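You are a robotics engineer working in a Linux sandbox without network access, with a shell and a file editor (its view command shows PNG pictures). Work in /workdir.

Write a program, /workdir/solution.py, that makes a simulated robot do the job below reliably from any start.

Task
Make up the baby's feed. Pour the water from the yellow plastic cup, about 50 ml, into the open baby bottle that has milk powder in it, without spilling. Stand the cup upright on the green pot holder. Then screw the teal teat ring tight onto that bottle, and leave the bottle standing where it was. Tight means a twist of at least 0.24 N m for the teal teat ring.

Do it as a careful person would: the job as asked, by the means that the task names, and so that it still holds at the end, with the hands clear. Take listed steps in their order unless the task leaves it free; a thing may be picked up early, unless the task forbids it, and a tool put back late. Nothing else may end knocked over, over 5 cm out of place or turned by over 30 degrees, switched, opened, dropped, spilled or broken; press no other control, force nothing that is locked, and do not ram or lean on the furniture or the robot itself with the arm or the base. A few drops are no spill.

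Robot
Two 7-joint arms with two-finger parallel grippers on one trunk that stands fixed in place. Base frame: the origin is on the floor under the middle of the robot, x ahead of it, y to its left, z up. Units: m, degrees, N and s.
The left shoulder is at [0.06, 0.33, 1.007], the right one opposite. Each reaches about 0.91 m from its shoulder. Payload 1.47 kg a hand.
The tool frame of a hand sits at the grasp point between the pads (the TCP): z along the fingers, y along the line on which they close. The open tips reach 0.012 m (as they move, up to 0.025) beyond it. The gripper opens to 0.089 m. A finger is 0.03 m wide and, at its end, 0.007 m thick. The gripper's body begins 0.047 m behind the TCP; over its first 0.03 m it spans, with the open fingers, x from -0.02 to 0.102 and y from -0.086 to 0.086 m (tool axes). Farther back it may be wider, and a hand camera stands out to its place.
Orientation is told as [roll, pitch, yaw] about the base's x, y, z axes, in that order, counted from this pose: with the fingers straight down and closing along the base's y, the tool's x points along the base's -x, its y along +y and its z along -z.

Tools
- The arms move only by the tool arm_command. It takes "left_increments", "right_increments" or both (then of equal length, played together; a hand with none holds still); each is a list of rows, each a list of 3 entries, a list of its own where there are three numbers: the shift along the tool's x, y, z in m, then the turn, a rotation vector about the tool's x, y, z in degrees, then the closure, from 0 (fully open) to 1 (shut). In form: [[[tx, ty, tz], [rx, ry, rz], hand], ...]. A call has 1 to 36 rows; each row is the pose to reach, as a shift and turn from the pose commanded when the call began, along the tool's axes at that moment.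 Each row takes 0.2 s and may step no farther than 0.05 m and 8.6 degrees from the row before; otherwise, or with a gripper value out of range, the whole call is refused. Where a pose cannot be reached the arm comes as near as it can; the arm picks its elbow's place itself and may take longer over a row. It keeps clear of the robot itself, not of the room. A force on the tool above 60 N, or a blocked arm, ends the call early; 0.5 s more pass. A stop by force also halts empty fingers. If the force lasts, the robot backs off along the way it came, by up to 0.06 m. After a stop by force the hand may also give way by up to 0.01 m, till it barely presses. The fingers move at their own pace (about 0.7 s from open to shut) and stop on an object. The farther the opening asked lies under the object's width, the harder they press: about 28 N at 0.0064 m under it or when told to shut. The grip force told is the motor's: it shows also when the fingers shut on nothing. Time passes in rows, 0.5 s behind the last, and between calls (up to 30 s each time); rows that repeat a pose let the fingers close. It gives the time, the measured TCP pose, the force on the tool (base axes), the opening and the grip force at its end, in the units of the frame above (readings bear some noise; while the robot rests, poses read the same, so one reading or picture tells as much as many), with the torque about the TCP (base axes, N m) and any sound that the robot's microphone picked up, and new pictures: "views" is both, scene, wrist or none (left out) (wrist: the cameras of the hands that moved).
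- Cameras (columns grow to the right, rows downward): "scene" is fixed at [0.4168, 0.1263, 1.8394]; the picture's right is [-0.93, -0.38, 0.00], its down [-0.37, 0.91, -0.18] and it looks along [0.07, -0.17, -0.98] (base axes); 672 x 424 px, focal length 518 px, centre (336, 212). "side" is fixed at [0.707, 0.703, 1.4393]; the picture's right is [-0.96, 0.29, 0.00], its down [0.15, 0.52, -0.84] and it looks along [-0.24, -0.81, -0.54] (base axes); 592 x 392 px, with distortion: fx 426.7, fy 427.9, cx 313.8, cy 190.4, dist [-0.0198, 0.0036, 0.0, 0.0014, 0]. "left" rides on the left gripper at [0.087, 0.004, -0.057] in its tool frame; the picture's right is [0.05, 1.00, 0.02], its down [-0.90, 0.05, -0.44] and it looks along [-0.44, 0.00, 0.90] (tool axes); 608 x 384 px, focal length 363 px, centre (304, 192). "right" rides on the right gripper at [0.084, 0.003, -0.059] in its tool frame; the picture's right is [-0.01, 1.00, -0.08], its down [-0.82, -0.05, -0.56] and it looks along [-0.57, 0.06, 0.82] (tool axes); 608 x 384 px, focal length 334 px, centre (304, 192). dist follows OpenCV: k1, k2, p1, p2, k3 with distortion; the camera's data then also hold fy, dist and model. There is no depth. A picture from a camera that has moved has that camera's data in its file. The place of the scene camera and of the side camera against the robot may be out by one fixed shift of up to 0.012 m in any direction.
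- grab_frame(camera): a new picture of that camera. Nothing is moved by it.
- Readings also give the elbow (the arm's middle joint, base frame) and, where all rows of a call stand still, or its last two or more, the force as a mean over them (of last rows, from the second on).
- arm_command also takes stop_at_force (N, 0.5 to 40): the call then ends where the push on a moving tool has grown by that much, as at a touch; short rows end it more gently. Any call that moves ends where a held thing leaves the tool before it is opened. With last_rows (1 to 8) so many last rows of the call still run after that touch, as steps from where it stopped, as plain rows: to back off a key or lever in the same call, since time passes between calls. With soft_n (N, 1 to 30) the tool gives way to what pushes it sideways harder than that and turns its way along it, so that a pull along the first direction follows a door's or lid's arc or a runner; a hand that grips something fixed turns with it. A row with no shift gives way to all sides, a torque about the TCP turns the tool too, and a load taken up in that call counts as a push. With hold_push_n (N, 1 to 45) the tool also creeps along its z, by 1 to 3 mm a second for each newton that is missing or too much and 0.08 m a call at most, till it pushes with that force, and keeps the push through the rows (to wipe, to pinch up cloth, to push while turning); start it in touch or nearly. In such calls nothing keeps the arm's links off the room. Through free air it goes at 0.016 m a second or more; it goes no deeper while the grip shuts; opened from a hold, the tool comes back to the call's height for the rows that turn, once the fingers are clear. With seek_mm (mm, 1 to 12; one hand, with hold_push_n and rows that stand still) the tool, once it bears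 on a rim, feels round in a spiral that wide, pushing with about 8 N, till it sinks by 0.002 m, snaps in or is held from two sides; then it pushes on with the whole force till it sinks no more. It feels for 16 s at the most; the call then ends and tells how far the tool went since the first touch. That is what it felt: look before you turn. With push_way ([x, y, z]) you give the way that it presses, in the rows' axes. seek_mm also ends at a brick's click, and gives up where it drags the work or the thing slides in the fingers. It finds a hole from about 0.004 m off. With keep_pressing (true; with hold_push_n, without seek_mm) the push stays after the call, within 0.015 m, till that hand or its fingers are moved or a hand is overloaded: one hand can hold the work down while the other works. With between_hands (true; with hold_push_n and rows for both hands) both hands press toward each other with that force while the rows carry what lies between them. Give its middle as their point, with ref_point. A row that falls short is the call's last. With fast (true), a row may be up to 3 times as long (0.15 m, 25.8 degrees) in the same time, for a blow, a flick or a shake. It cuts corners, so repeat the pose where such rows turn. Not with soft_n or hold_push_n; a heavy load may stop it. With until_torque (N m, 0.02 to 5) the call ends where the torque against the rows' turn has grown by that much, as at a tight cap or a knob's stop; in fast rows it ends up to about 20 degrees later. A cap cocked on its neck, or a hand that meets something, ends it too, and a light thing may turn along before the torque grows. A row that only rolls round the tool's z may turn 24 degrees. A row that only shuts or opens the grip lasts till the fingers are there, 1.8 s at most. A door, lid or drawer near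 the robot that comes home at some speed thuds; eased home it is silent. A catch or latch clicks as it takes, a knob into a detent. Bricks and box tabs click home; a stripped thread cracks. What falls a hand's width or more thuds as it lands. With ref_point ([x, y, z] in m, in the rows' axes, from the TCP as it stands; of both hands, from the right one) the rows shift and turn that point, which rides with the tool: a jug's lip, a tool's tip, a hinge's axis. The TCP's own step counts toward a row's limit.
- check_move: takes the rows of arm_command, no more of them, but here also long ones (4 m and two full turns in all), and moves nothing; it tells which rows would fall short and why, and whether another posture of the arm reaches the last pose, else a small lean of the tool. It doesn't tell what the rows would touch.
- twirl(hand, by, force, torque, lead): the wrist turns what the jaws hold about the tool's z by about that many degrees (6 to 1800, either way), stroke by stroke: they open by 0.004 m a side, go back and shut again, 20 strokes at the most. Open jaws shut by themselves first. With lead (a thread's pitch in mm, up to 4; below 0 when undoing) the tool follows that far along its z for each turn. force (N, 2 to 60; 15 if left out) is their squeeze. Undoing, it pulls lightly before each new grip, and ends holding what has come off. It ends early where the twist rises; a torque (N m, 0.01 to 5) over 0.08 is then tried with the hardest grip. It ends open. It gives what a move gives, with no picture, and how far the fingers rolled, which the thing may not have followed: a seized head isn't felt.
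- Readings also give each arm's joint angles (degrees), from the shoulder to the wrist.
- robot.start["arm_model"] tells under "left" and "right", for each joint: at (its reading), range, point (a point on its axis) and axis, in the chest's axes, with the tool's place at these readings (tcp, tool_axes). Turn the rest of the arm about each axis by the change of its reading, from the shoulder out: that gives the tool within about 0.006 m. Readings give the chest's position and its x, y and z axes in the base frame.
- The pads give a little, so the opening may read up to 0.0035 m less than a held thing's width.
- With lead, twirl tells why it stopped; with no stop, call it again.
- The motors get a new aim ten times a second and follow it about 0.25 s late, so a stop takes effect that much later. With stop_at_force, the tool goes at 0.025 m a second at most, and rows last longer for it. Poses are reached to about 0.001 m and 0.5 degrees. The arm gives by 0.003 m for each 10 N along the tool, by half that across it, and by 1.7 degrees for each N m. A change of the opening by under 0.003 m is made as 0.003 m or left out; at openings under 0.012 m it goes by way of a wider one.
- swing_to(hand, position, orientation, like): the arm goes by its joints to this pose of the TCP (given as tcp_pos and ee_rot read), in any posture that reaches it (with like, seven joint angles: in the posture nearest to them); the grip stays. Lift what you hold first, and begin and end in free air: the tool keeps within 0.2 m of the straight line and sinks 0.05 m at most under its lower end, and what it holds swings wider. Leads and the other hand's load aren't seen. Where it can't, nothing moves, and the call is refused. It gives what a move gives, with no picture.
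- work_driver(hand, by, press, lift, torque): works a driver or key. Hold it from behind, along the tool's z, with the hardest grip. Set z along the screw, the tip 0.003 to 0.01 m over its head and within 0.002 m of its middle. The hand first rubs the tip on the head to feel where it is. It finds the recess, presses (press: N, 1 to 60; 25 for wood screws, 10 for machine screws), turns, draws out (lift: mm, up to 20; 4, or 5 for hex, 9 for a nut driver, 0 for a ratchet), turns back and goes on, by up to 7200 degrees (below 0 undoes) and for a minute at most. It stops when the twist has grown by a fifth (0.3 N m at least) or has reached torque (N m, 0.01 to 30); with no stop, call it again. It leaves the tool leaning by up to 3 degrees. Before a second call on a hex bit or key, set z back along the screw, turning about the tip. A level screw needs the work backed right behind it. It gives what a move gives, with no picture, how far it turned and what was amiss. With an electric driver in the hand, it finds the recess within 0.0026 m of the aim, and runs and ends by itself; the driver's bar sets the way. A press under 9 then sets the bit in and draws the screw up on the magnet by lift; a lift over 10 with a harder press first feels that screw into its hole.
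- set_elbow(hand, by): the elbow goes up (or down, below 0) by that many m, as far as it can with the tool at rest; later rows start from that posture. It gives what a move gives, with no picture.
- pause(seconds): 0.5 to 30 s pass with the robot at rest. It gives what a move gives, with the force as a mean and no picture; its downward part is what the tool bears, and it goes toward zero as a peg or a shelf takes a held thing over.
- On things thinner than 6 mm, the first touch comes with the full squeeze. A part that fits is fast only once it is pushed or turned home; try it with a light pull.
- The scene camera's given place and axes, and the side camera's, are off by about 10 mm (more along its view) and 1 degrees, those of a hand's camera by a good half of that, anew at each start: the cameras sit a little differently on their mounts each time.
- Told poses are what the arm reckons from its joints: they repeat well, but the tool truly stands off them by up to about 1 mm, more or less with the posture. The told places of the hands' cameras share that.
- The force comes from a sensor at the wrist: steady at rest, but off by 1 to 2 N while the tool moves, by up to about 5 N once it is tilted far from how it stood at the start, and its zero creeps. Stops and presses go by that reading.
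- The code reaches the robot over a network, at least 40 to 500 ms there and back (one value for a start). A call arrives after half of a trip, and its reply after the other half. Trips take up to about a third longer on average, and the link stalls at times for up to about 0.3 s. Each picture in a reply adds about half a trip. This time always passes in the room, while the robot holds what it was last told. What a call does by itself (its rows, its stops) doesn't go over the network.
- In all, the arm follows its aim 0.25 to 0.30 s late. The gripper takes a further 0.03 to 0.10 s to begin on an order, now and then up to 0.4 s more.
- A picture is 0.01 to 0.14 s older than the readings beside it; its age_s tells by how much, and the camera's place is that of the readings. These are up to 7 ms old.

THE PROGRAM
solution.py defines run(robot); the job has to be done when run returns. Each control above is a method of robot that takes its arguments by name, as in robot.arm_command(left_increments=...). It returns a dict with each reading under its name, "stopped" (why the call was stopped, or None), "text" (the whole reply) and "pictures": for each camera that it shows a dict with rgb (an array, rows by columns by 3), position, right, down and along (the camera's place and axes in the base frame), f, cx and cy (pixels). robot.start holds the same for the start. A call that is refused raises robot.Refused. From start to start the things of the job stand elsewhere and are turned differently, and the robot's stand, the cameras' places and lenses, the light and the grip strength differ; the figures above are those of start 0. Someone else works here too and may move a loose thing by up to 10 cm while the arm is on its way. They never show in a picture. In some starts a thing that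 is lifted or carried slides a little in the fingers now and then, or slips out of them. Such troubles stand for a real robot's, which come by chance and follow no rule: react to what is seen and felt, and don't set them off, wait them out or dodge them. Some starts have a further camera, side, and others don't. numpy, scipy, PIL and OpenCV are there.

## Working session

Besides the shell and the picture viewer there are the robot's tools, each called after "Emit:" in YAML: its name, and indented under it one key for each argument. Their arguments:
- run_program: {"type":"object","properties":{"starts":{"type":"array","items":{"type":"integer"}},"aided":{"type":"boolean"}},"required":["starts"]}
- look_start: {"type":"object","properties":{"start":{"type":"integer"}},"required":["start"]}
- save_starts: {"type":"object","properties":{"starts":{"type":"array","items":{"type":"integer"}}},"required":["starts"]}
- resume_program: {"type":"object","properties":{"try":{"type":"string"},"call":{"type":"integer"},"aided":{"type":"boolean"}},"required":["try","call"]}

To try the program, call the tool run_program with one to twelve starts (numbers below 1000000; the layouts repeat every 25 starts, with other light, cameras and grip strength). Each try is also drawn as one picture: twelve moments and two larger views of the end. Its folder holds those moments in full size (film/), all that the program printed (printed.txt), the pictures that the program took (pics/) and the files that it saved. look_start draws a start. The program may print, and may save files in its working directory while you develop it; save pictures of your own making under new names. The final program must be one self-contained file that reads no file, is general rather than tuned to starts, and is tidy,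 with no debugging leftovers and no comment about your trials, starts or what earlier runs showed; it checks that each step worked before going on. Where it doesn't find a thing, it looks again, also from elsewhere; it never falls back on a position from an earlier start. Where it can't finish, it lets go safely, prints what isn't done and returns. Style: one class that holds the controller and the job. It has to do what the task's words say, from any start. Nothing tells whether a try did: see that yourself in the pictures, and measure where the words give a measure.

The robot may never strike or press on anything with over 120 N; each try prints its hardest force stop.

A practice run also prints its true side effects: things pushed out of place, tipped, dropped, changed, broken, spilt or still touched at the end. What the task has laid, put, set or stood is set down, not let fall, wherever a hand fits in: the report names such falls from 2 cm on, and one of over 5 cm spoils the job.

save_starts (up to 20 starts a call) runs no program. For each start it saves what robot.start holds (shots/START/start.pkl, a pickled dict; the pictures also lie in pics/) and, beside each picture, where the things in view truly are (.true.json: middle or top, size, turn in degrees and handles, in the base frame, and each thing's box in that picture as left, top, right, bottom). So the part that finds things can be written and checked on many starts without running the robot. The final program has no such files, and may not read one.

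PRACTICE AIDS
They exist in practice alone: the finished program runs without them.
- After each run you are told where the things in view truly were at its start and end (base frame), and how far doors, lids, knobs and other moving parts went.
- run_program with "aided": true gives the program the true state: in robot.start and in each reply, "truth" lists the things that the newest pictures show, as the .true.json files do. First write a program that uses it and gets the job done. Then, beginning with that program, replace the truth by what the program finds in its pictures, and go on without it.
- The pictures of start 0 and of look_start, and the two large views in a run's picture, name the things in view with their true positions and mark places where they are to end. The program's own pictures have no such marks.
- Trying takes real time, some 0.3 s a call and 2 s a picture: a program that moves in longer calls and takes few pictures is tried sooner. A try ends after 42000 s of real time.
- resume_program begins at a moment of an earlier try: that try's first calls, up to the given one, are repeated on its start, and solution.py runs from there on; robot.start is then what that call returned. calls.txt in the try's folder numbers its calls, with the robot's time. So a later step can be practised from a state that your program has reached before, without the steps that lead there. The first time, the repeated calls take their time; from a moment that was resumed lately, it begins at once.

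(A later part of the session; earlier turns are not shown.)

Emit:
run_program:
  starts: [6009,6010,6011,6012,6013,6014,6015,6016]

```text
start 6009: the program ran to its end; ended at 417 s after 224 calls; force stops 0; side effects: none; picture: runs/045_start6009/film.png
truly, at the start (base frame, m): plastic cup middle [0.519, 0.064, 0.909], turned -69.0 degrees; baby bottle middle [0.812, -0.097, 0.905], turned -67.0 degrees; pot holder middle [0.792, 0.264, 0.864], turned -70.0 degrees; kettle switch middle [0.669, -0.297, 1.047], turned to 0.0 degrees (shut 0.0, open 12.0)
truly, at the end (base frame, m): plastic cup middle [0.791, 0.265, 0.919], turned -74.0 degrees; baby bottle middle [0.812, -0.097, 0.905], turned -67.0 degrees; pot holder middle [0.792, 0.264, 0.864], turned -70.0 degrees
truly, parts that move: kettle switch turns from 0 (shut) to 12 (open) degrees: 0 at the start, 0 to 0 on the way, 0 at the end; ceiling light switch turns from -7 (shut) to 7 (open) degrees: 7 at the start, 7 to 7 on the way, 7 at the end; sink light switch turns from -7 (shut) to 7 (open) degrees: -7 at the start, -7 to -7 on the way, -7 at the end; left socket switch turns from -7 (shut) to 7 (open) degrees: -7 at the start, -7 to -7 on the way, -7 at the end; right socket switch turns from -7 (shut) to 7 (open) degrees: -7 at the start, -7 to -7 on the way, -7 at the end; kettle lid turns from 0 (shut) to 80 (open) degrees: -0 at the start, -0 to -0 on the way, -0 at the end
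The ring is tight at 0.40 N m after 788 degrees.
The feed is made up.

start 6010: the program ran to its end; ended at 428 s after 232 calls; force stops 0; side effects: none; picture: runs/045_start6010/film.png
truly, at the start (base frame, m): plastic cup middle [0.612, -0.03, 0.901], turned 100.0 degrees; baby bottle middle [0.885, -0.032, 0.897], turned 25.0 degrees; pot holder middle [0.804, 0.276, 0.857], turned -54.0 degrees
truly, at the end (base frame, m): plastic cup middle [0.806, 0.277, 0.911], turned 96.0 degrees; baby bottle middle [0.884, -0.033, 0.897], turned 22.0 degrees; pot holder middle [0.805, 0.276, 0.856], turned -54.0 degrees
truly, parts that move: sink light switch turns from -7 (shut) to 7 (open) degrees: -7 at the start, -7 to -7 on the way, -7 at the end; ceiling light switch turns from -7 (shut) to 7 (open) degrees: 7 at the start, 7 to 7 on the way, 7 at the end; left socket switch turns from -7 (shut) to 7 (open) degrees: -7 at the start, -7 to -7 on the way, -7 at the end; right socket switch turns from -7 (shut) to 7 (open) degrees: -7 at the start, -7 to -7 on the way, -7 at the end; kettle switch turns from 0 (shut) to 12 (open) degrees: 0 at the start, 0 to 0 on the way, 0 at the end; kettle lid turns from 0 (shut) to 80 (open) degrees: -0 at the start, -0 to -0 on the way, -0 at the end
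The ring is tight at 0.37 N m after 790 degrees.
The feed is made up.

start 6011: the program ran to its end; ended at 366 s after 188 calls; force stops 0; side effects: none; picture: runs/045_start6011/film.png
truly, at the start (base frame, m): plastic cup middle [0.496, -0.015, 0.89], turned 145.0 degrees; baby bottle middle [0.574, -0.157, 0.886], turned 33.0 degrees; pot holder middle [0.635, 0.223, 0.846], turned -83.0 degrees; milk powder jar middle [0.675, -0.027, 0.887], turned -55.0 degrees; measuring scoop middle [0.694, -0.017, 0.881], turned -146.0 degrees
truly, at the end (base frame, m): plastic cup middle [0.627, 0.218, 0.901], turned 110.0 degrees; baby bottle middle [0.574, -0.156, 0.886], turned 33.0 degrees; pot holder middle [0.635, 0.223, 0.846], turned -83.0 degrees
truly, parts that move: ceiling light switch turns from -7 (shut) to 7 (open) degrees: 7 at the start, 7 to 7 on the way, 7 at the end; sink light switch turns from -7 (shut) to 7 (open) degrees: -7 at the start, -7 to -7 on the way, -7 at the end; left socket switch turns from -7 (shut) to 7 (open) degrees: -7 at the start, -7 to -7 on the way, -7 at the end; right socket switch turns from -7 (shut) to 7 (open) degrees: -7 at the start, -7 to -7 on the way, -7 at the end; kettle switch turns from 0 (shut) to 12 (open) degrees: 0 at the start, 0 to 0 on the way, 0 at the end; kettle lid turns from 0 (shut) to 80 (open) degrees: -0 at the start, -0 to -0 on the way, -0 at the end
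The ring is tight at 0.40 N m after 788 degrees.
The feed is made up.

start 6012: the program ran to its end; ended at 368 s after 191 calls; force stops 0; side effects: none; picture: runs/045_start6012/film.png
truly, at the start (base frame, m): plastic cup middle [0.582, 0.034, 0.891], turned -40.0 degrees; baby bottle middle [0.471, -0.149, 0.887], turned 51.0 degrees; pot holder middle [0.645, 0.228, 0.847], turned 10.0 degrees; teal teat ring middle [0.498, -0.219, 0.868], turned -52.0 degrees; milk powder jar middle [0.704, 0.011, 0.888], turned -54.0 degrees
truly, at the end (base frame, m): plastic cup middle [0.648, 0.225, 0.901], turned -32.0 degrees; baby bottle middle [0.47, -0.149, 0.887], turned 50.0 degrees; pot holder middle [0.645, 0.228, 0.847], turned 10.0 degrees; kettle switch middle [0.631, -0.491, 1.03], turned to 0.0 degrees (shut 0.0, open 12.0)
truly, parts that move: kettle switch turns from 0 (shut) to 12 (open) degrees: 0 at the start, 0 to 0 on the way, 0 at the end; kettle lid turns from 0 (shut) to 80 (open) degrees: -0 at the start, -0 to -0 on the way, -0 at the end
The ring is tight at 0.39 N m after 788 degrees.
The feed is made up.

start 6013: the program ran to its end; ended at 469 s after 195 calls; force stops 0; side effects: none; picture: runs/045_start6013/film.png
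truly, at the start (base frame, m): plastic cup middle [0.446, -0.17, 0.904], turned -58.0 degrees; baby bottle middle [0.491, -0.05, 0.9], turned -7.0 degrees; pot holder middle [0.428, 0.235, 0.86], turned -105.0 degrees
truly, at the end (base frame, m): plastic cup middle [0.431, 0.228, 0.914], turned -6.0 degrees; baby bottle middle [0.49, -0.049, 0.9], turned -7.0 degrees; pot holder middle [0.429, 0.235, 0.86], turned -105.0 degrees
truly, parts that move: ceiling light switch turns from -7 (shut) to 7 (open) degrees: 7 at the start, 7 to 7 on the way, 7 at the end; sink light switch turns from -7 (shut) to 7 (open) degrees: -7 at the start, -7 to -7 on the way, -7 at the end; left socket switch turns from -7 (shut) to 7 (open) degrees: -7 at the start, -7 to -7 on the way, -7 at the end; right socket switch turns from -7 (shut) to 7 (open) degrees: -7 at the start, -7 to -7 on the way, -7 at the end; kettle switch turns from 0 (shut) to 12 (open) degrees: 0 at the start, 0 to 0 on the way, 0 at the end; kettle lid turns from 0 (shut) to 80 (open) degrees: -0 at the start, -0 to -0 on the way, -0 at the end
The ring is tight at 0.38 N m after 791 degrees.
The feed is made up.

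start 6014: the program ran to its end; ended at 498 s after 229 calls; force stops 0; side effects: none; picture: runs/045_start6014/film.png
truly, at the start (base frame, m): plastic cup middle [0.416, 0.033, 0.903], turned 119.0 degrees; baby bottle middle [0.815, -0.042, 0.899], turned -40.0 degrees; pot holder middle [0.607, 0.288, 0.859], turned 120.0 degrees; teal teat ring middle [0.441, -0.2, 0.88], turned -81.0 degrees; jar lid middle [0.548, -0.098, 0.86], turned -80.0 degrees; kettle lid middle [0.646, -0.411, 1.038], turned to -0.0 degrees (shut 0.0, open 80.0); milk powder jar middle [0.612, 0.082, 0.9], turned -146.0 degrees; measuring scoop middle [0.621, 0.063, 0.894], turned 123.0 degrees
truly, at the end (base frame, m): plastic cup middle [0.605, 0.286, 0.913], turned 132.0 degrees; baby bottle middle [0.813, -0.042, 0.899], turned -57.0 degrees; pot holder middle [0.607, 0.288, 0.859], turned 120.0 degrees
truly, parts that move: kettle lid turns from 0 (shut) to 80 (open) degrees: -0 at the start, -0 to -0 on the way, -0 at the end; ceiling light switch turns from -7 (shut) to 7 (open) degrees: 7 at the start, 7 to 7 on the way, 7 at the end; sink light switch turns from -7 (shut) to 7 (open) degrees: -7 at the start, -7 to -7 on the way, -7 at the end; left socket switch turns from -7 (shut) to 7 (open) degrees: -7 at the start, -7 to -7 on the way, -7 at the end; right socket switch turns from -7 (shut) to 7 (open) degrees: -7 at the start, -7 to -7 on the way, -7 at the end; kettle switch turns from 0 (shut) to 12 (open) degrees: 0 at the start, 0 to 0 on the way, 0 at the end
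The ring is tight at 0.45 N m after 791 degrees.
The feed is made up.

start 6015: the program ran to its end; ended at 525 s after 284 calls; force stops 0; side effects: none; picture: runs/045_start6015/film.png
truly, at the start (base frame, m): plastic cup middle [0.575, -0.001, 0.901], turned -121.0 degrees; baby bottle middle [0.821, 0.093, 0.897], turned 50.0 degrees; pot holder middle [0.496, 0.326, 0.856], turned 121.0 degrees
truly, at the end (base frame, m): plastic cup middle [0.492, 0.324, 0.91], turned -118.0 degrees; baby bottle middle [0.821, 0.091, 0.897], turned 37.0 degrees; pot holder middle [0.496, 0.326, 0.856], turned 121.0 degrees
truly, parts that move: right socket switch turns from -7 (shut) to 7 (open) degrees: -7 at the start, -7 to -7 on the way, -7 at the end; kettle switch turns from 0 (shut) to 12 (open) degrees: 0 at the start, 0 to 0 on the way, 0 at the end; kettle lid turns from 0 (shut) to 80 (open) degrees: -0 at the start, -0 to -0 on the way, -0 at the end
The ring is tight at 0.45 N m after 790 degrees.
Trouble: the bottle slipped out of the left hand
The feed is made up.

start 6016: the program ran to its end; ended at 430 s after 190 calls; force stops 0; side effects: none; picture: runs/045_start6016/film.png
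truly, at the start (base frame, m): plastic cup middle [0.474, 0.034, 0.892], turned 5.0 degrees; baby bottle middle [0.536, -0.178, 0.888], turned 60.0 degrees; pot holder middle [0.517, 0.228, 0.848], turned -88.0 degrees
truly, at the end (base frame, m): plastic cup middle [0.51, 0.221, 0.902], turned 49.0 degrees; baby bottle middle [0.535, -0.178, 0.888], turned 59.0 degrees; pot holder middle [0.517, 0.228, 0.848], turned -88.0 degrees
truly, parts that move: kettle lid turns from 0 (shut) to 80 (open) degrees: -0 at the start, -0 to -0 on the way, -0 at the end; kettle switch turns from 0 (shut) to 12 (open) degrees: 0 at the start, 0 to 0 on the way, 0 at the end
The ring is tight at 0.44 N m after 789 degrees.
The feed is made up.
```

```bash
cd /workdir; python dev/fin.py 045; cat dev/fin.py; ls runs/045_start6015; grep -n -i "thud\|leant\|crack" runs/045*/calls.txt | head; sed -n '195,222p' runs/045_start6015/calls.txt | cut -c1-200
```

```text
import sys,glob,cv2,numpy as np,json,os
# crops round the bottle in the last hand pictures + final scene
rows=[]
for d in sorted(glob.glob('runs/%s_start*'%sys.argv[1])):
    ps=sorted(p for p in glob.glob(d+'/pics/*.png') if 'left' in p or 'right' in p)
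    def crop(p,lo,hi,half=(130,130),dy=0,smin=70):
        im=cv2.imread(p); h=cv2.cvtColor(im,cv2.COLOR_BGR2HSV); m=cv2.inRange(h,(lo,smin,50),(hi,255,255))
        m=cv2.morphologyEx(m,cv2.MORPH_OPEN,np.ones((5,5)))
        n,l,st,c=cv2.connectedComponentsWithStats(m)
        x,y=(c[1+st[1:,4].argmax()] if n>1 else (300,190)); y+=dy
        im=cv2.copyMakeBorder(im,300,300,300,300,cv2.BORDER_CONSTANT)
        return im[int(y)+300-half[1]:int(y)+300+half[1],int(x)+300-half[0]:int(x)+300+half[0]]
    a=crop(ps[-1],72,100,(110,130),45)
    s=cv2.imread(sorted(glob.glob(d+'/film/*.png'))[-1]); s=cv2.resize(s,(412,260))
    im=np.hstack([s,a]); cv2.putText(im,d[-4:],(5,22),0,0.7,(255,0,255),2); rows.append(im)
while len(rows)%3: rows.append(rows[0]*0)
cv2.imwrite('dev/m1.png',np.vstack([np.hstack(rows[i:i+3]) for i in range(0,len(rows),3)]))
calls.txt
film
film.png
pics
printed.txt
solution.py
195 368.3 s arm_command
196 369.4 s pause
197 370.4 s arm_command
198 371.4 s pause
199 372.6 s arm_command
200 374.6 s arm_command
201 374.6 s grab_frame
202 375.9 s arm_command
203 378.4 s swing_to
204 380.0 s swing_to
205 381.2 s arm_command
206 383.2 s arm_command
207 383.2 s grab_frame
208 385.2 s arm_command
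209 387.5 s swing_to
210 389.5 s swing_to
211 396.1 s swing_to
212 398.0 s swing_to
213 398.8 s arm_command
214 400.1 s arm_command
215 400.1 s grab_frame
216 401.2 s arm_command
217 401.2 s grab_frame
218 405.1 s arm_command
219 406.3 s arm_command
220 407.9 s arm_command
221 409.2 s pause
222 410.6 s arm_command
```

View /workdir/dev/m1.png

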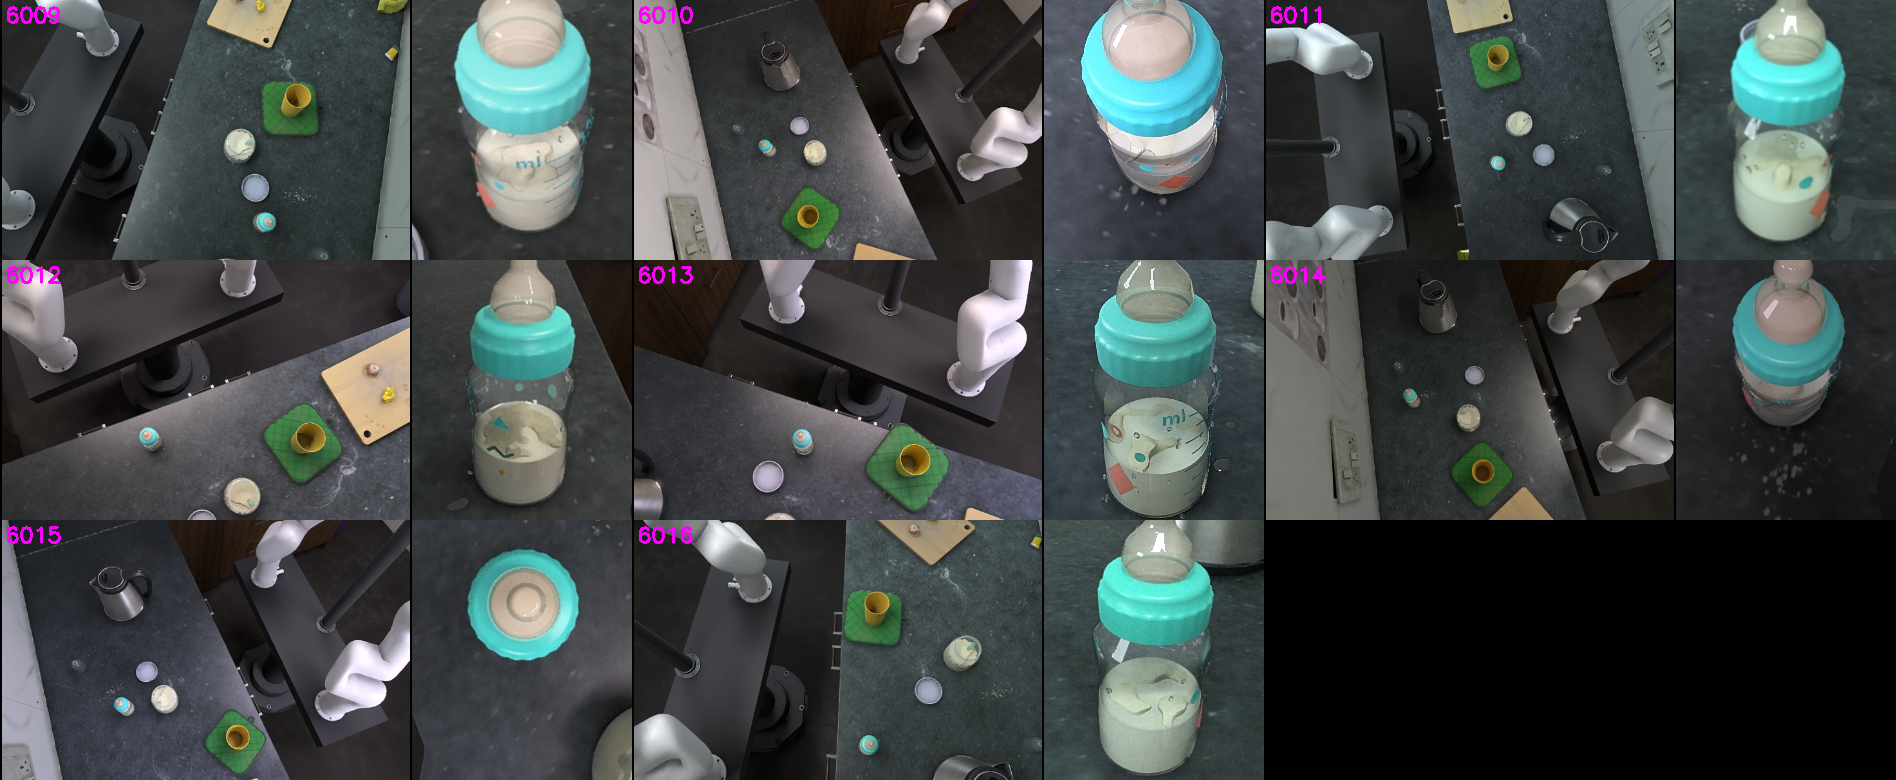

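View /workdir/runs/045_start6015/film.png

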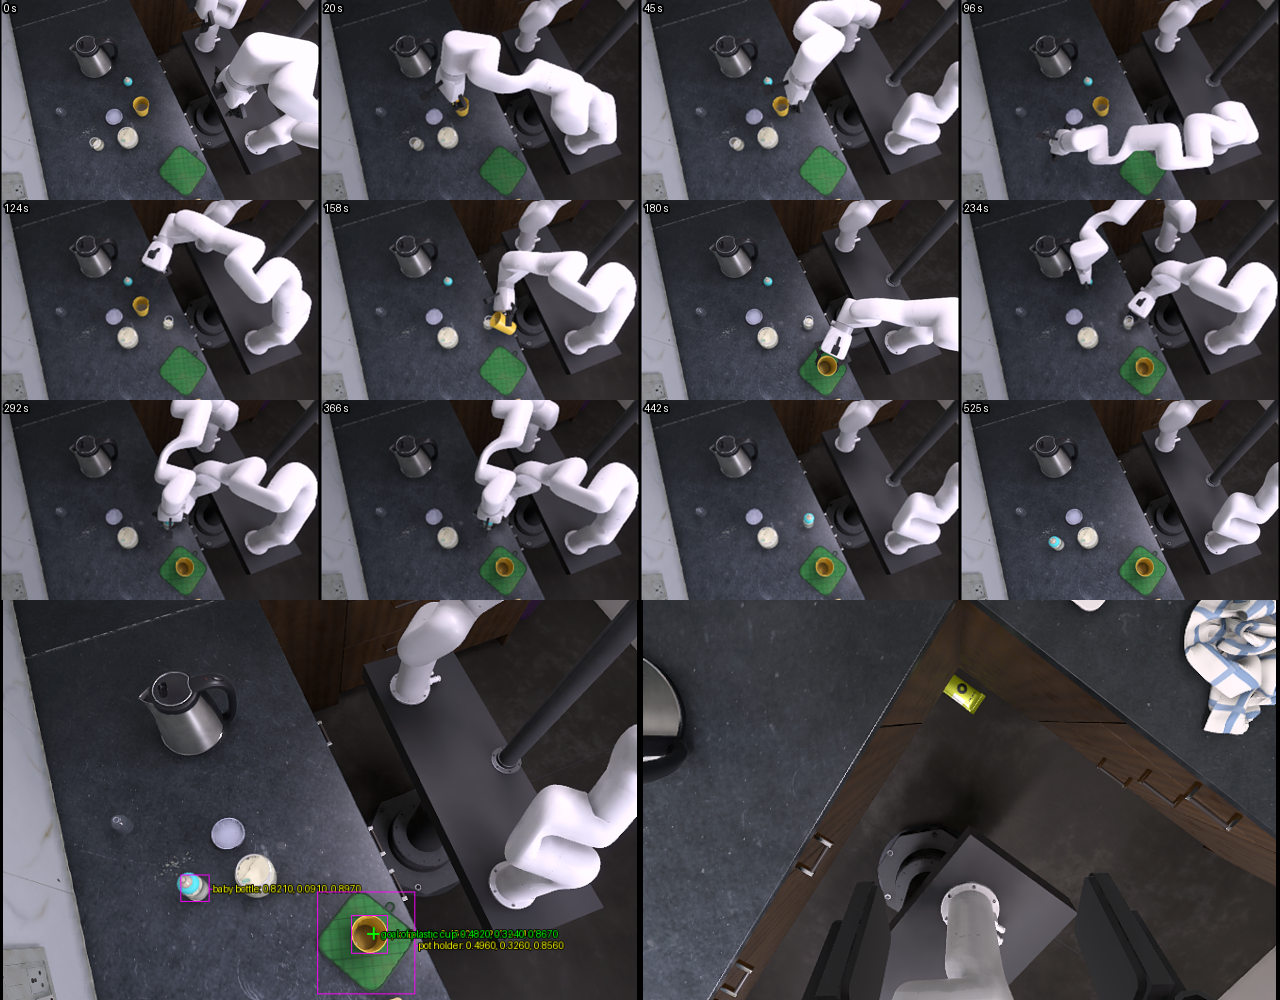

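```bash
cd /workdir; ls runs/045_start6011/pics | grep png | tr '\n' ' '; cat dev/show.py
```

```text
000_left.png 000_right.png 000_scene.png 000_side.png 004_scene.png 006_left.png 008_left.png 011_left.png 013_left.png 016_left.png 018_left.png 021_left.png 023_left.png 026_left.png 030_right.png 032_right.png 034_right.png 037_right.png 039_right.png 042_right.png 044_right.png 047_right.png 049_right.png 058_left.png 060_left.png 065_scene.png 067_right.png 070_left.png 074_left.png 077_left.png 084_left.png 087_left.png 090_scene.png 093_right.png 097_left.png 103_left.png 113_left.png 115_left.png 122_right.png 124_right.png 129_right.png 130_left.png 132_right.png 133_left.png 137_right.png 138_left.png 213_right.png 218_left.png import cv2,numpy as np,sys,glob
run,cols,w=sys.argv[1],int(sys.argv[2]),int(sys.argv[3]); d='runs/'+run.replace('_','_start')+'/pics/'; T=[]
for n in sys.argv[4:]:
    p=glob.glob(d+'%03d_*.png'%int(n))[0]; im=cv2.resize(cv2.imread(p),(w,w*384//608),interpolation=cv2.INTER_AREA); cv2.putText(im,p[len(d):-4],(5,20),0,.6,(255,0,255),2); T.append(im)
while len(T)%cols: T.append(T[0]*0)
cv2.imwrite('dev/m1.png',np.vstack([np.hstack(T[i:i+cols]) for i in range(0,len(T),cols)]))
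```

```bash
cd /workdir; cmp solution.py /tmp/sol_045.py && echo final; python dev/show.py 045_6011 3 608 67 77 84 113 115 130 132 213 218
```

```text
final
```

View /workdir/dev/m1.png

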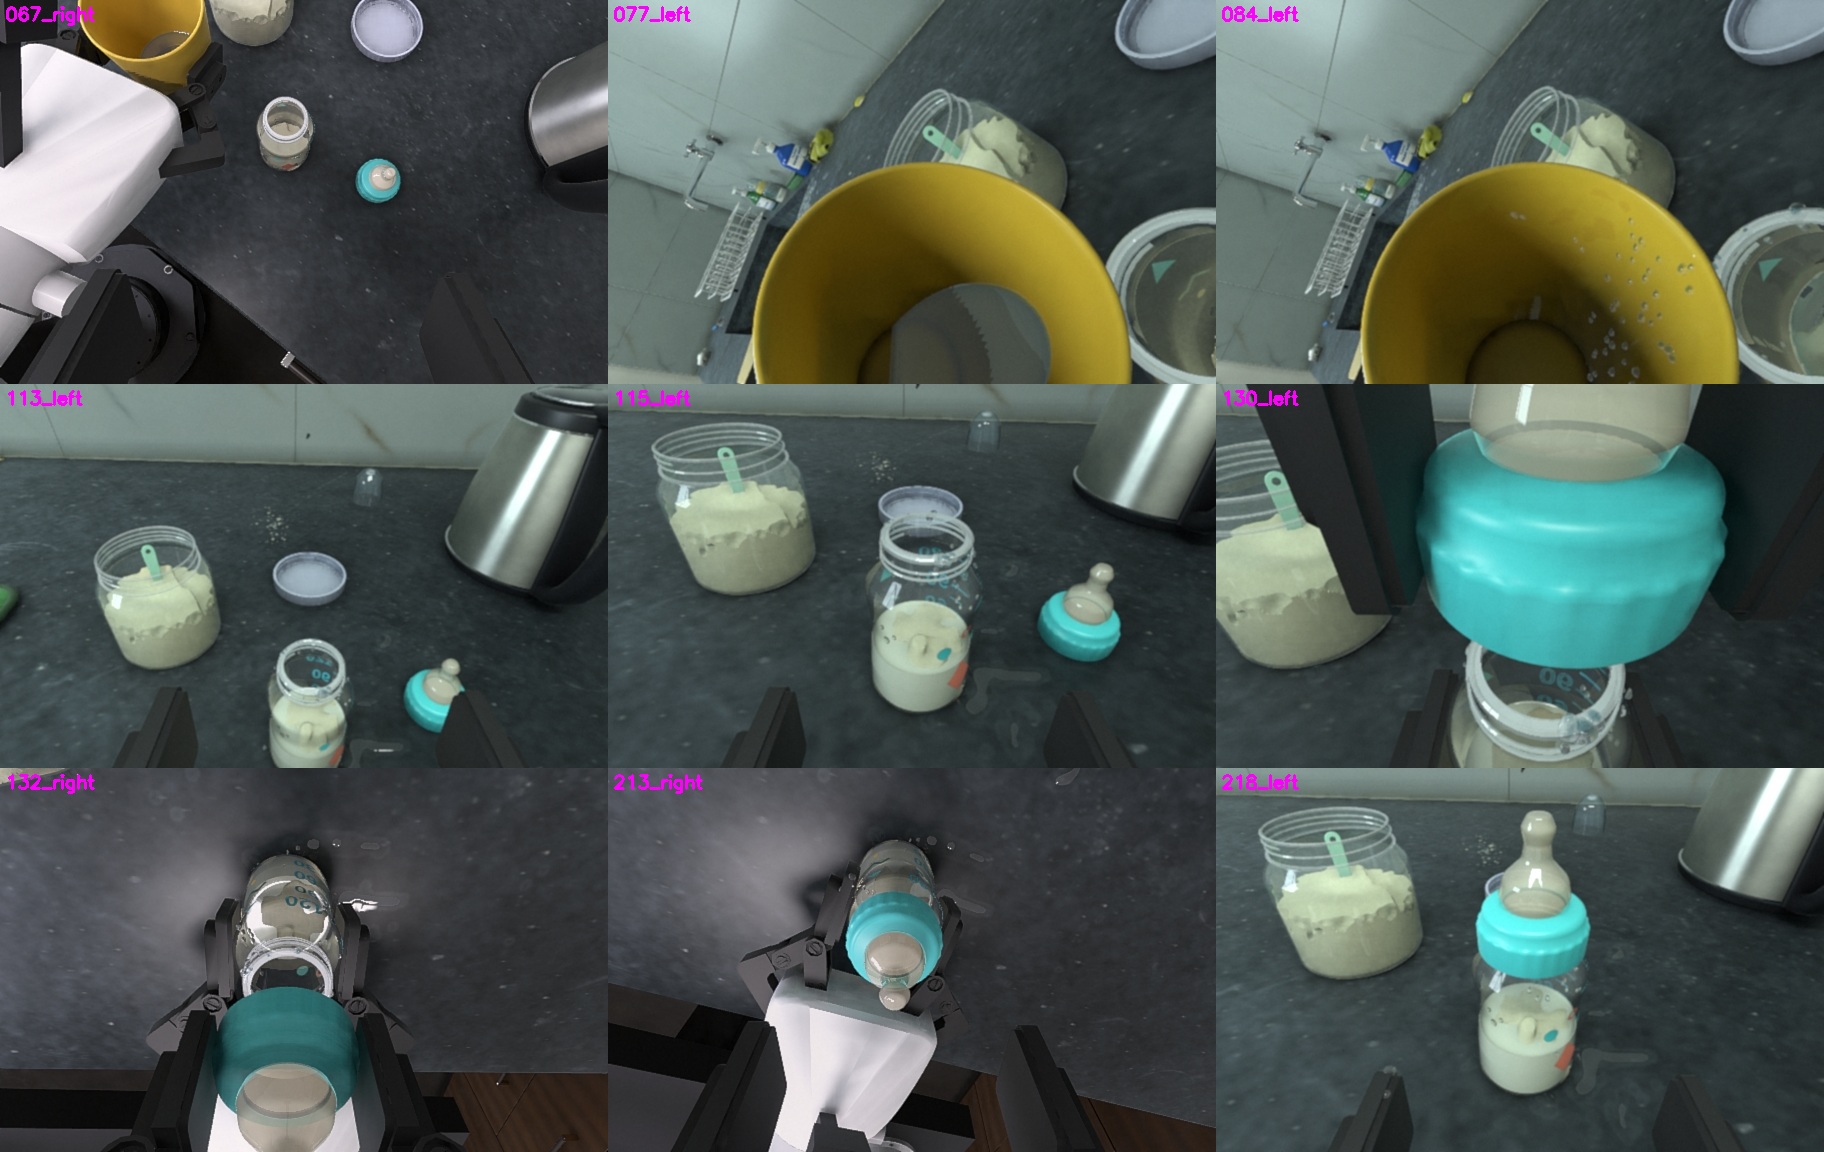

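```bash
cd /workdir
cat > dev/wet.py <<'E'
import sys,glob,cv2,numpy as np,os
T=[]
for r in sys.argv[1:]:
  for d in sorted(glob.glob('runs/%s_start*'%r)):
    ps=sorted(glob.glob(d+'/pics/*.png')); n=[int(os.path.basename(p)[:3]) for p in ps]
    i=[k for k in range(len(ps)-1) if n[k]>50 and n[k+1]==n[k]+1 and 'scene' not in ps[k] and 'scene' not in ps[k+1]]
    if not i: continue
    im=cv2.imread(ps[i[0]])[0:260,70:540]; im=np.uint8(np.clip((im/255.)**.7*290,0,255)); cv2.putText(im,d[-4:],(5,22),0,0.7,(255,0,255),2); T.append(im)
while len(T)%4: T.append(T[0]*0)
cv2.imwrite('dev/m1.png',np.vstack([np.hstack(T[i:i+4]) for i in range(0,len(T),4)]))
E
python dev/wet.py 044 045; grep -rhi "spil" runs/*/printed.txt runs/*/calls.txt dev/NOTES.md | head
```

```text
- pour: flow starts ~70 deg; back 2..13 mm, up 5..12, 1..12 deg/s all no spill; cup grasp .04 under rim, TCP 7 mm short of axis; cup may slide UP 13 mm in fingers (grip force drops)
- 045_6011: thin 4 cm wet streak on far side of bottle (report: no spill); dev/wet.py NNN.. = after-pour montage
```

View /workdir/dev/m1.png

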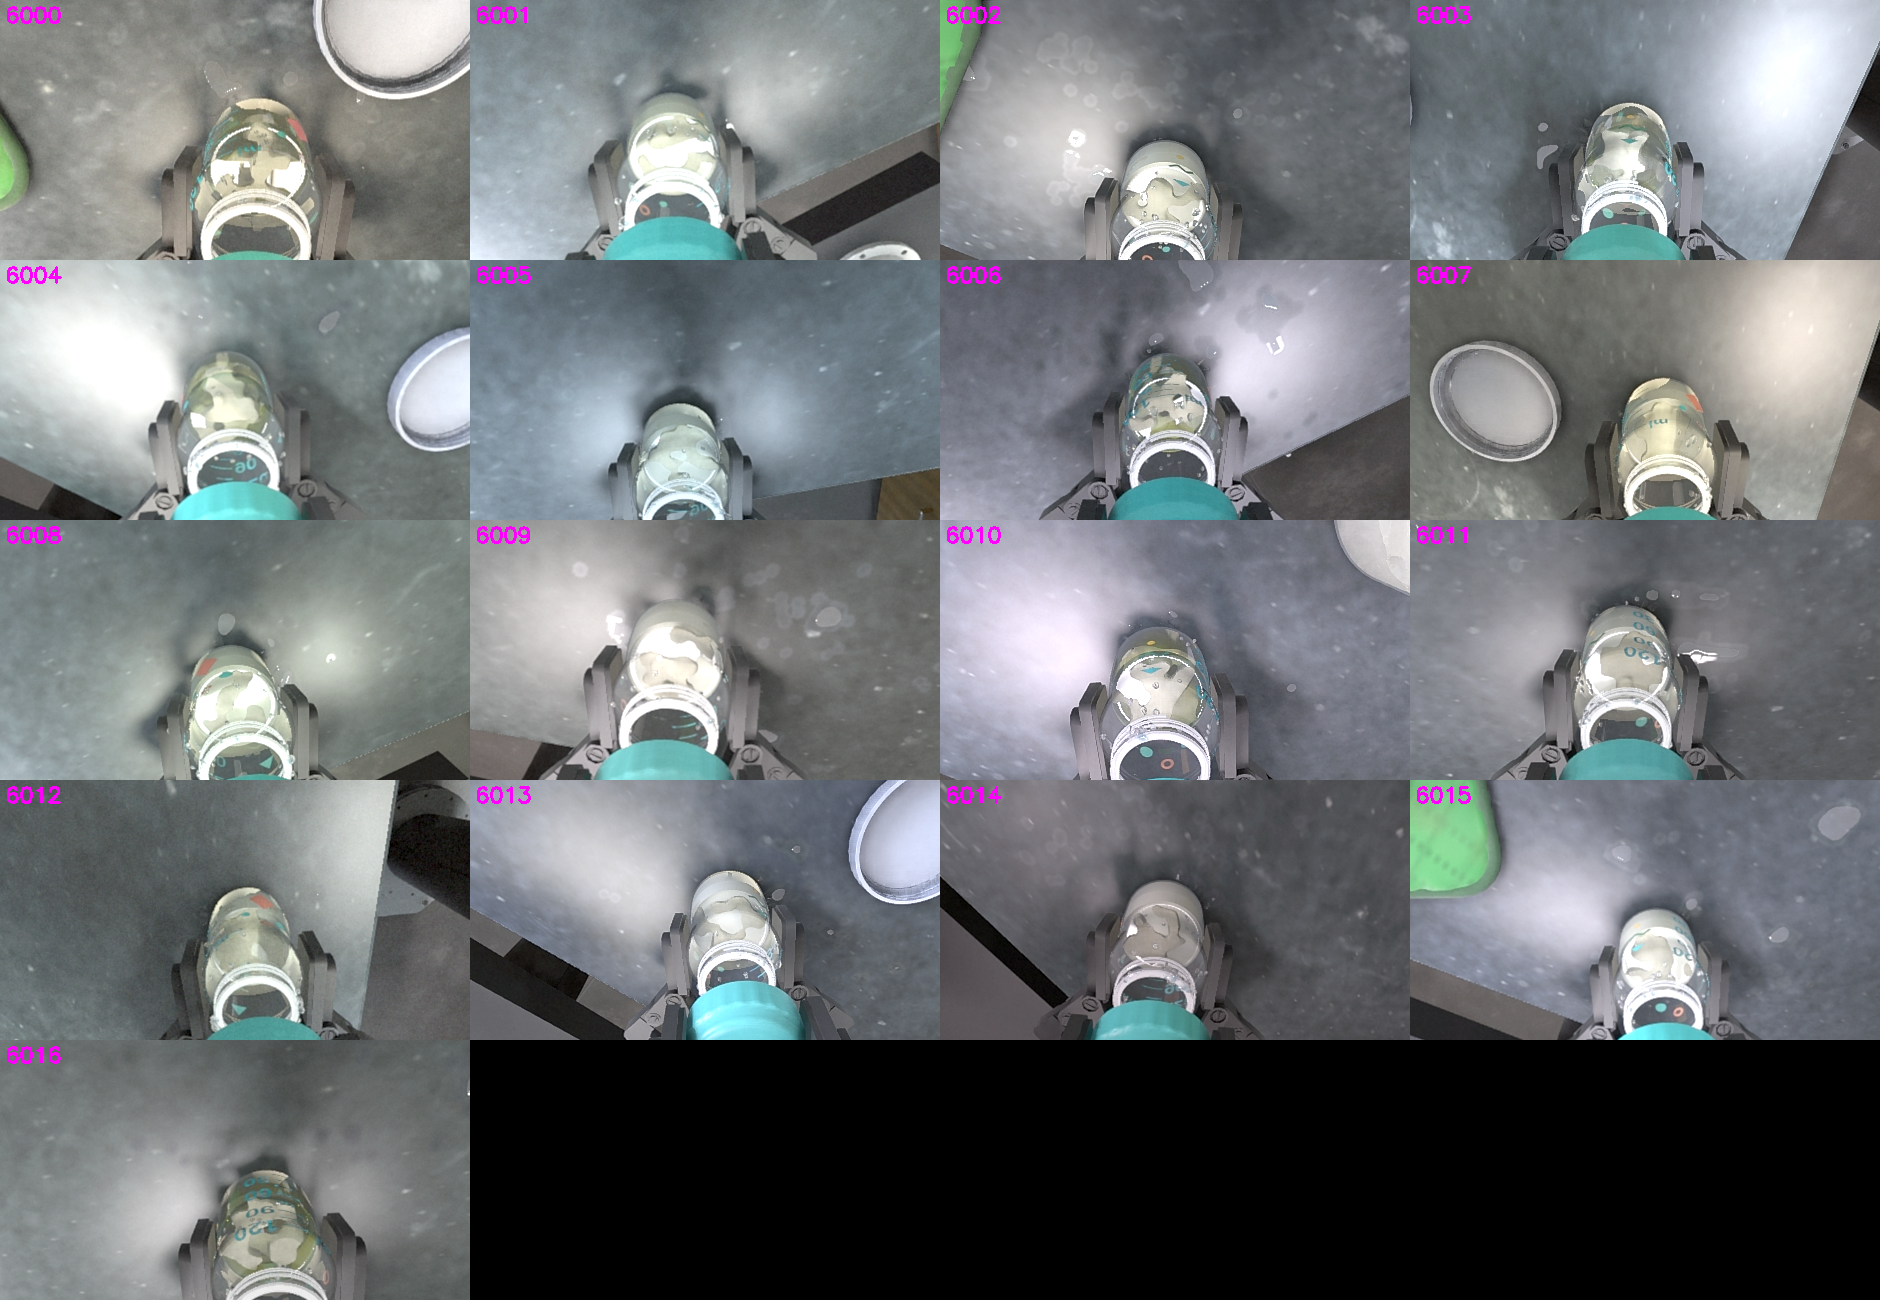

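```bash
cd /workdir; ls runs | cut -d_ -f1 | uniq -c | awk '{printf "%s:%s ",$2,$1}'; echo; for d in runs/00* runs/01* runs/02[0-5]*; do echo "$d $(ls $d/pics 2>/dev/null| grep -c png) | $(head -c 130 $d/printed.txt | tr '\n' ' ')"; done | cut -c1-175 | head -90; ls dev
```

```text
003:1 004:1 005:1 006:1 007:1 008:1 009:1 010:1 011:1 012:10 014:12 015:12 016:2 017:6 018:1 019:1 020:1 021:1 022:1 023:1 024:1 025:1 026:12 027:10 028:10 029:9 030:10 031:10 032:10 033:9 034:9 035:7 036:10 037:9 038:8 039:2 040:8 041:1 042:1 043:9 044:9 045:8 
runs/003_start0 12 | [{'name': 'plastic cup', 'centre': [0.481, -0.121, 0.904], 'size': [0.074, 0.072, 0.1], 'yaw': 179.0, 'tilt': 0, 'foot_top_z': [0.
runs/004_start0 36 |  3.2 [0.5002, -0.4005, 1.2004] [-0.2, 19.8, 179.9] [-23.6, -18.8, 9.7, 103.6, 8.2, 75.8, -14.6] [0.2, 0.2, 0.2] [-0.02, 0.04, 0.0]
runs/005_start0 4 |  3.7 [0.4999, 0.2501, 1.1501] [-0.2, 0.0, 179.9] [13.0, -3.8, -2.5, 91.0, -0.3, 92.8, 10.4] [-0.3, 0.5, -0.1] [-0.07, -0.03, 0.0] 
runs/006_start0 4 |   want [40.8, -11.1, -13.6, 87.2, -5.2, 102.3, -64.1]  2.3 [0.424, 0.1779, 1.2151] [-2.2, -1.8, 89.8] [39.7, -10.9, -12.7, 87.1, -
runs/007_start0 4 | [  19.  -16.    6.  118.   51.  102. -132.] dev 0.03 sink 0.00 got-like [-0. -0.  0.  0.  0. -0.  0.] minnorm-like [ 54. -44. -11.
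runs/008_start0 22 |   want [40.8, -11.1, -13.6, 87.2, -5.2, 102.3, -64.1]  2.2 [0.4241, 0.1778, 1.2153] [-2.1, -1.8, 89.9] [39.6, -10.7, -12.6, 86.9, 
runs/009_start0 2 | 0 48.2 [0.6201, -0.0318, 0.9659] 119.8 F [0.1, 0.2, 1.0] T [0.0, 0.09, -0.01] [0.01, -0.09, 0.02] 0.0449 [(0.966, -101.0, 0), (0.9
runs/010_start0 2 | 0 52.2 0.9656 154.9 F [0.2, 0.3, 0.5] T 0.0 -0.01 0.0439 [(0.966, -101.0), (0.9, 119.0)]  {} fwd 54.4 0.9649 85.0 F [-1.3, -0.7, 1
runs/011_start1 18 |  3.5 [0.2717, 0.5826, 1.27] [0.1, 15.0, -129.7] [-50.3, -29.1, 0.1, 97.1, 0.1, 96.9, 0.1] [-0.3, 0.4, -0.5] [-0.03, -0.05, -0.02] 
runs/012_start0 17 | 
runs/012_start1 17 | 
runs/012_start10 17 | 
runs/012_start13 17 | 
runs/012_start17 17 | 
runs/012_start18 17 | 
runs/012_start2 17 | 
runs/012_start20 17 | 
runs/012_start4 17 | 
runs/012_start6 17 | 
runs/014_start0 10 | (0, 6, 5, 2) [-5.5 -0.2 10.3] [-0.1  0.5  1. ] 
runs/014_start100 10 | (0, 10, 5, 5) [-5.3  1.  10.7] [-1.6 -0.1  0.4] 
runs/014_start125 10 | (0, 6, 5, 12) [-5.5 -0.  10.8] [ 0.6 -0.1  0.4] 
runs/014_start150 10 | (3, 6, 5, 3) [-2.1  0.   9.1] [ 8.9 -0.3 -1.8] 
runs/014_start175 10 | (0, 6, 12, 3) [-5.3  0.1 10.3] [-1.5  0.4  0.4] 
runs/014_start200 10 | (0, 13, 5, 3) [-5.1 -0.5 10.5] [ 0.3  0.2 -0.2] 
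runs/014_start225 10 | (0, 6, 5, 1) [-5.9  0.5 10.1] [-0.6 -0.1  1.5] 
runs/014_start25 10 | (0, 10, 5, 2) [-6.   0.2 11.3] [-0.5  1.2  0.6] 
runs/014_start250 10 | (0, -2, 5, 3) [-6.3 -0.6 11. ] [ 0.   0.  -0.6] 
runs/014_start275 10 | (5, 8, 4, 3) [-5.2  1.  10.5] [-0.3 -0.7  0.4] 
runs/014_start50 10 | (0, 2, 5, 2) [-5.9  0.4 10.7] [ 0.1 -0.7  0.4] 
runs/014_start75 10 | (0, 6, 5, 5) [-4.7  0.4 10.7] [-1.4 -1.  -0.2] 
runs/015_start1000 21 | 
runs/015_start1001 21 | 
runs/015_start1002 21 | 
runs/015_start1003 21 | 
runs/015_start1004 21 | 
runs/015_start1005 21 | 
runs/015_start1006 21 | 
runs/015_start1007 21 | 
runs/015_start1008 21 | 
runs/015_start1009 21 | 
runs/015_start1010 21 | 
runs/015_start1024 21 | 
runs/016_start1000 29 | Trouble: the cup is not seen in the left hand Trouble: there is no place to put the cup Trouble: there is no place to put the cup 
runs/016_start1009 139 | Trouble: the ring is not seen in the right hand Trouble: not seen standing: cup Trouble: not seen standing: cup Trouble: not seen 
runs/017_start1000 46 | solution.py:1071: UserWarning: Gimbal lock detected. Setting third angle to zero since it is not possible to uniquely determine al
runs/017_start1009 50 | The feed is made up. 
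runs/017_start1011 42 | solution.py:1071: UserWarning: Gimbal lock detected. Setting third angle to zero since it is not possible to uniquely determine al
runs/017_start1012 82 | Trouble: the ring jams high on the thread Trouble: not seen standing: bottle Trouble: not seen standing: bottle Not done: screwing
runs/017_start1014 50 | The feed is made up. 
runs/017_start1015 108 | Trouble: there is no clear way to pour Trouble: the ring does not go down over the neck The feed is made up. 
runs/018_start1011 7 |    ring [ 0.3 -0.1 -0.2  1.5] w 0.0448 (0, 0) touch [ 0.4 -0.8 92.4]   seek [ 1.  -1.1 85.6] 3.5 stopped in row 3 (right hand): it
runs/019_start1012 11 | (7, 8, 3, (66, 70, 73, 76, 79, 82, 86)) slid [ 7.1  0.3 -3. ] 0.068 
runs/020_start1012 4 | (7, 8, 3, ()) slid [ 5.8 -0.3 -4. ] 0.066 
runs/021_start1012 4 | (1, 3, 3, ()) slid [ 0.6 -0.3  0.3] 0.068 
runs/022_start1012 4 | (7, 3, 3, ()) slid [ 5.6 -0.4 -2.6] 0.068 
runs/023_start1012 4 | (11, 3, 3, ()) slid [ 2.6  0.2 -1.4] 0.068 
runs/024_start1012 4 | (5, 3, 1, ()) slid [ 0.6 -0.1 -0.3] 0.068 
runs/025_start1012 4 | (7, 3, 12, ()) slid [ 0.4  0.1 -0.2] 0.0664 
base0.py
build.sh
crops.py
e1.py
e2.py
e3.py
e4.py
e5.py
e6.py
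e7.py
ed.py
exp_pour.py
exp_rec.py
exp_rec_cup.py
exp_rec_old.py
fin.py
keys.py
kin0.py
l22.pkl
lying.pkl
m1.png
m2.png
mk1.txt
mk2.txt
mock.py
mock2.py
mock3.py
mock4.py
mont.py
moved.py
neck.pkl
pics.py
queue.txt
raw.sh
rec_survey.py
recorder.py
scen.py
show.py
src
src_026
src_027
src_029
src_030
src_033
src_034
src_035
src_037
src_043
src_044
src_045
t1.py
t10.py
t11.py
t12.py
t12.txt
t13.py
t2.py
t3.py
t4.py
t5.py
t6.py
t7.py
t8.py
t9.py
tab.py
tmap.py
tplan.py
tseat.py
tsplash.py
tv.py
vis0.py
vis1.py
wet.py
```

```bash
cd /workdir; for s in 6001 6002 6005 6006 6007; do echo == $s; grep -A7 "empty_cup" runs/044_start$s/log.txt | cut -c1-130;  done
```

```text
== 6001
156 empty_cup call 73 pic 26 [-118.1   -1.     7.5]
156   update_load cup [-50.4   0.   26.7] dip20.2 q0.0 w67.6
162   update_load cup [-50.3   0.1  26.5] dip20.3 q0.0 w67.6
167   update_load cup [-50.3   0.1  26.8] dip20.7 q0.0 w67.6
167   water_share 0.27
182   update_load cup [-50.3   0.2  27. ] dip20.7 q0.0 w67.6
182   water_share 0.02
188   update_load cup [-50.2   0.1  26.8] dip20.3 q0.0 w67.6
== 6002
170 empty_cup call 74 pic 26 [-11.4  -1.    4. ]
170   update_load cup [-47.5  -0.6  33.5] dip25.8 q0.0 w67.6
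176   update_load cup [-47.9  -0.5  33.2] dip25.7 q0.0 w67.6
181   update_load cup [-48.   -0.2  33.8] dip25.8 q0.0 w67.6
181   water_share 0.23
197   update_load cup [-47.8  -0.4  33.7] dip25.8 q0.0 w67.6
197   water_share 0.00
203   update_load cup [-47.7  -0.8  33.6] dip25.8 q0.0 w67.6
== 6005
123 empty_cup call 57 pic 23 [-76.4  -1.   12.5]
123   update_load cup [-49.3   0.3  26.6] dip20.5 q0.0 w67.7
129   update_load cup [-49.3   0.7  27.2] dip20.9 q0.0 w67.7
134   update_load cup [-49.5   0.5  27.1] dip21.1 q0.0 w67.7
134   water_share 0.22
149   update_load cup [-49.4   0.4  27.9] dip21.2 q0.0 w67.7
149   water_share 0.02
154   update_load cup [-49.    0.5  26.9] dip20.6 q0.0 w67.7
== 6006
145 empty_cup call 75 pic 26 [42.2  1.   7.5]
145   update_load cup [-52.5  -0.5  26.9] dip20.2 q0.0 w67.7
151   update_load cup [-52.8  -0.3  25.6] dip19.3 q0.0 w67.7
155   update_load cup [-52.6  -0.3  26.2] dip19.7 q0.0 w67.7
155   water_share 0.28
169   update_load cup [-52.5  -0.3  26.5] dip19.7 q0.0 w67.7
169   water_share 0.00
174   update_load cup [-52.3  -0.3  26.8] dip20.2 q0.0 w67.7
== 6007
114 empty_cup call 55 pic 23 [15.8  1.   7.5]
114   update_load cup [-50.3  -0.3  27. ] dip20.6 q0.0 w67.2
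121   update_load cup [-50.9  -0.4  25.4] dip19.4 q0.0 w67.2
126   update_load cup [-48.4  -0.5  23.3] dip18.5 q0.0 w66.8
126   water_share 0.26
141   update_load cup [-48.3  -0.1  23.8] dip18.5 q0.0 w66.8
141   water_share 0.02
146   update_load cup [-43.6  -0.4  23. ] dip18.5 q0.0 w66.0
```

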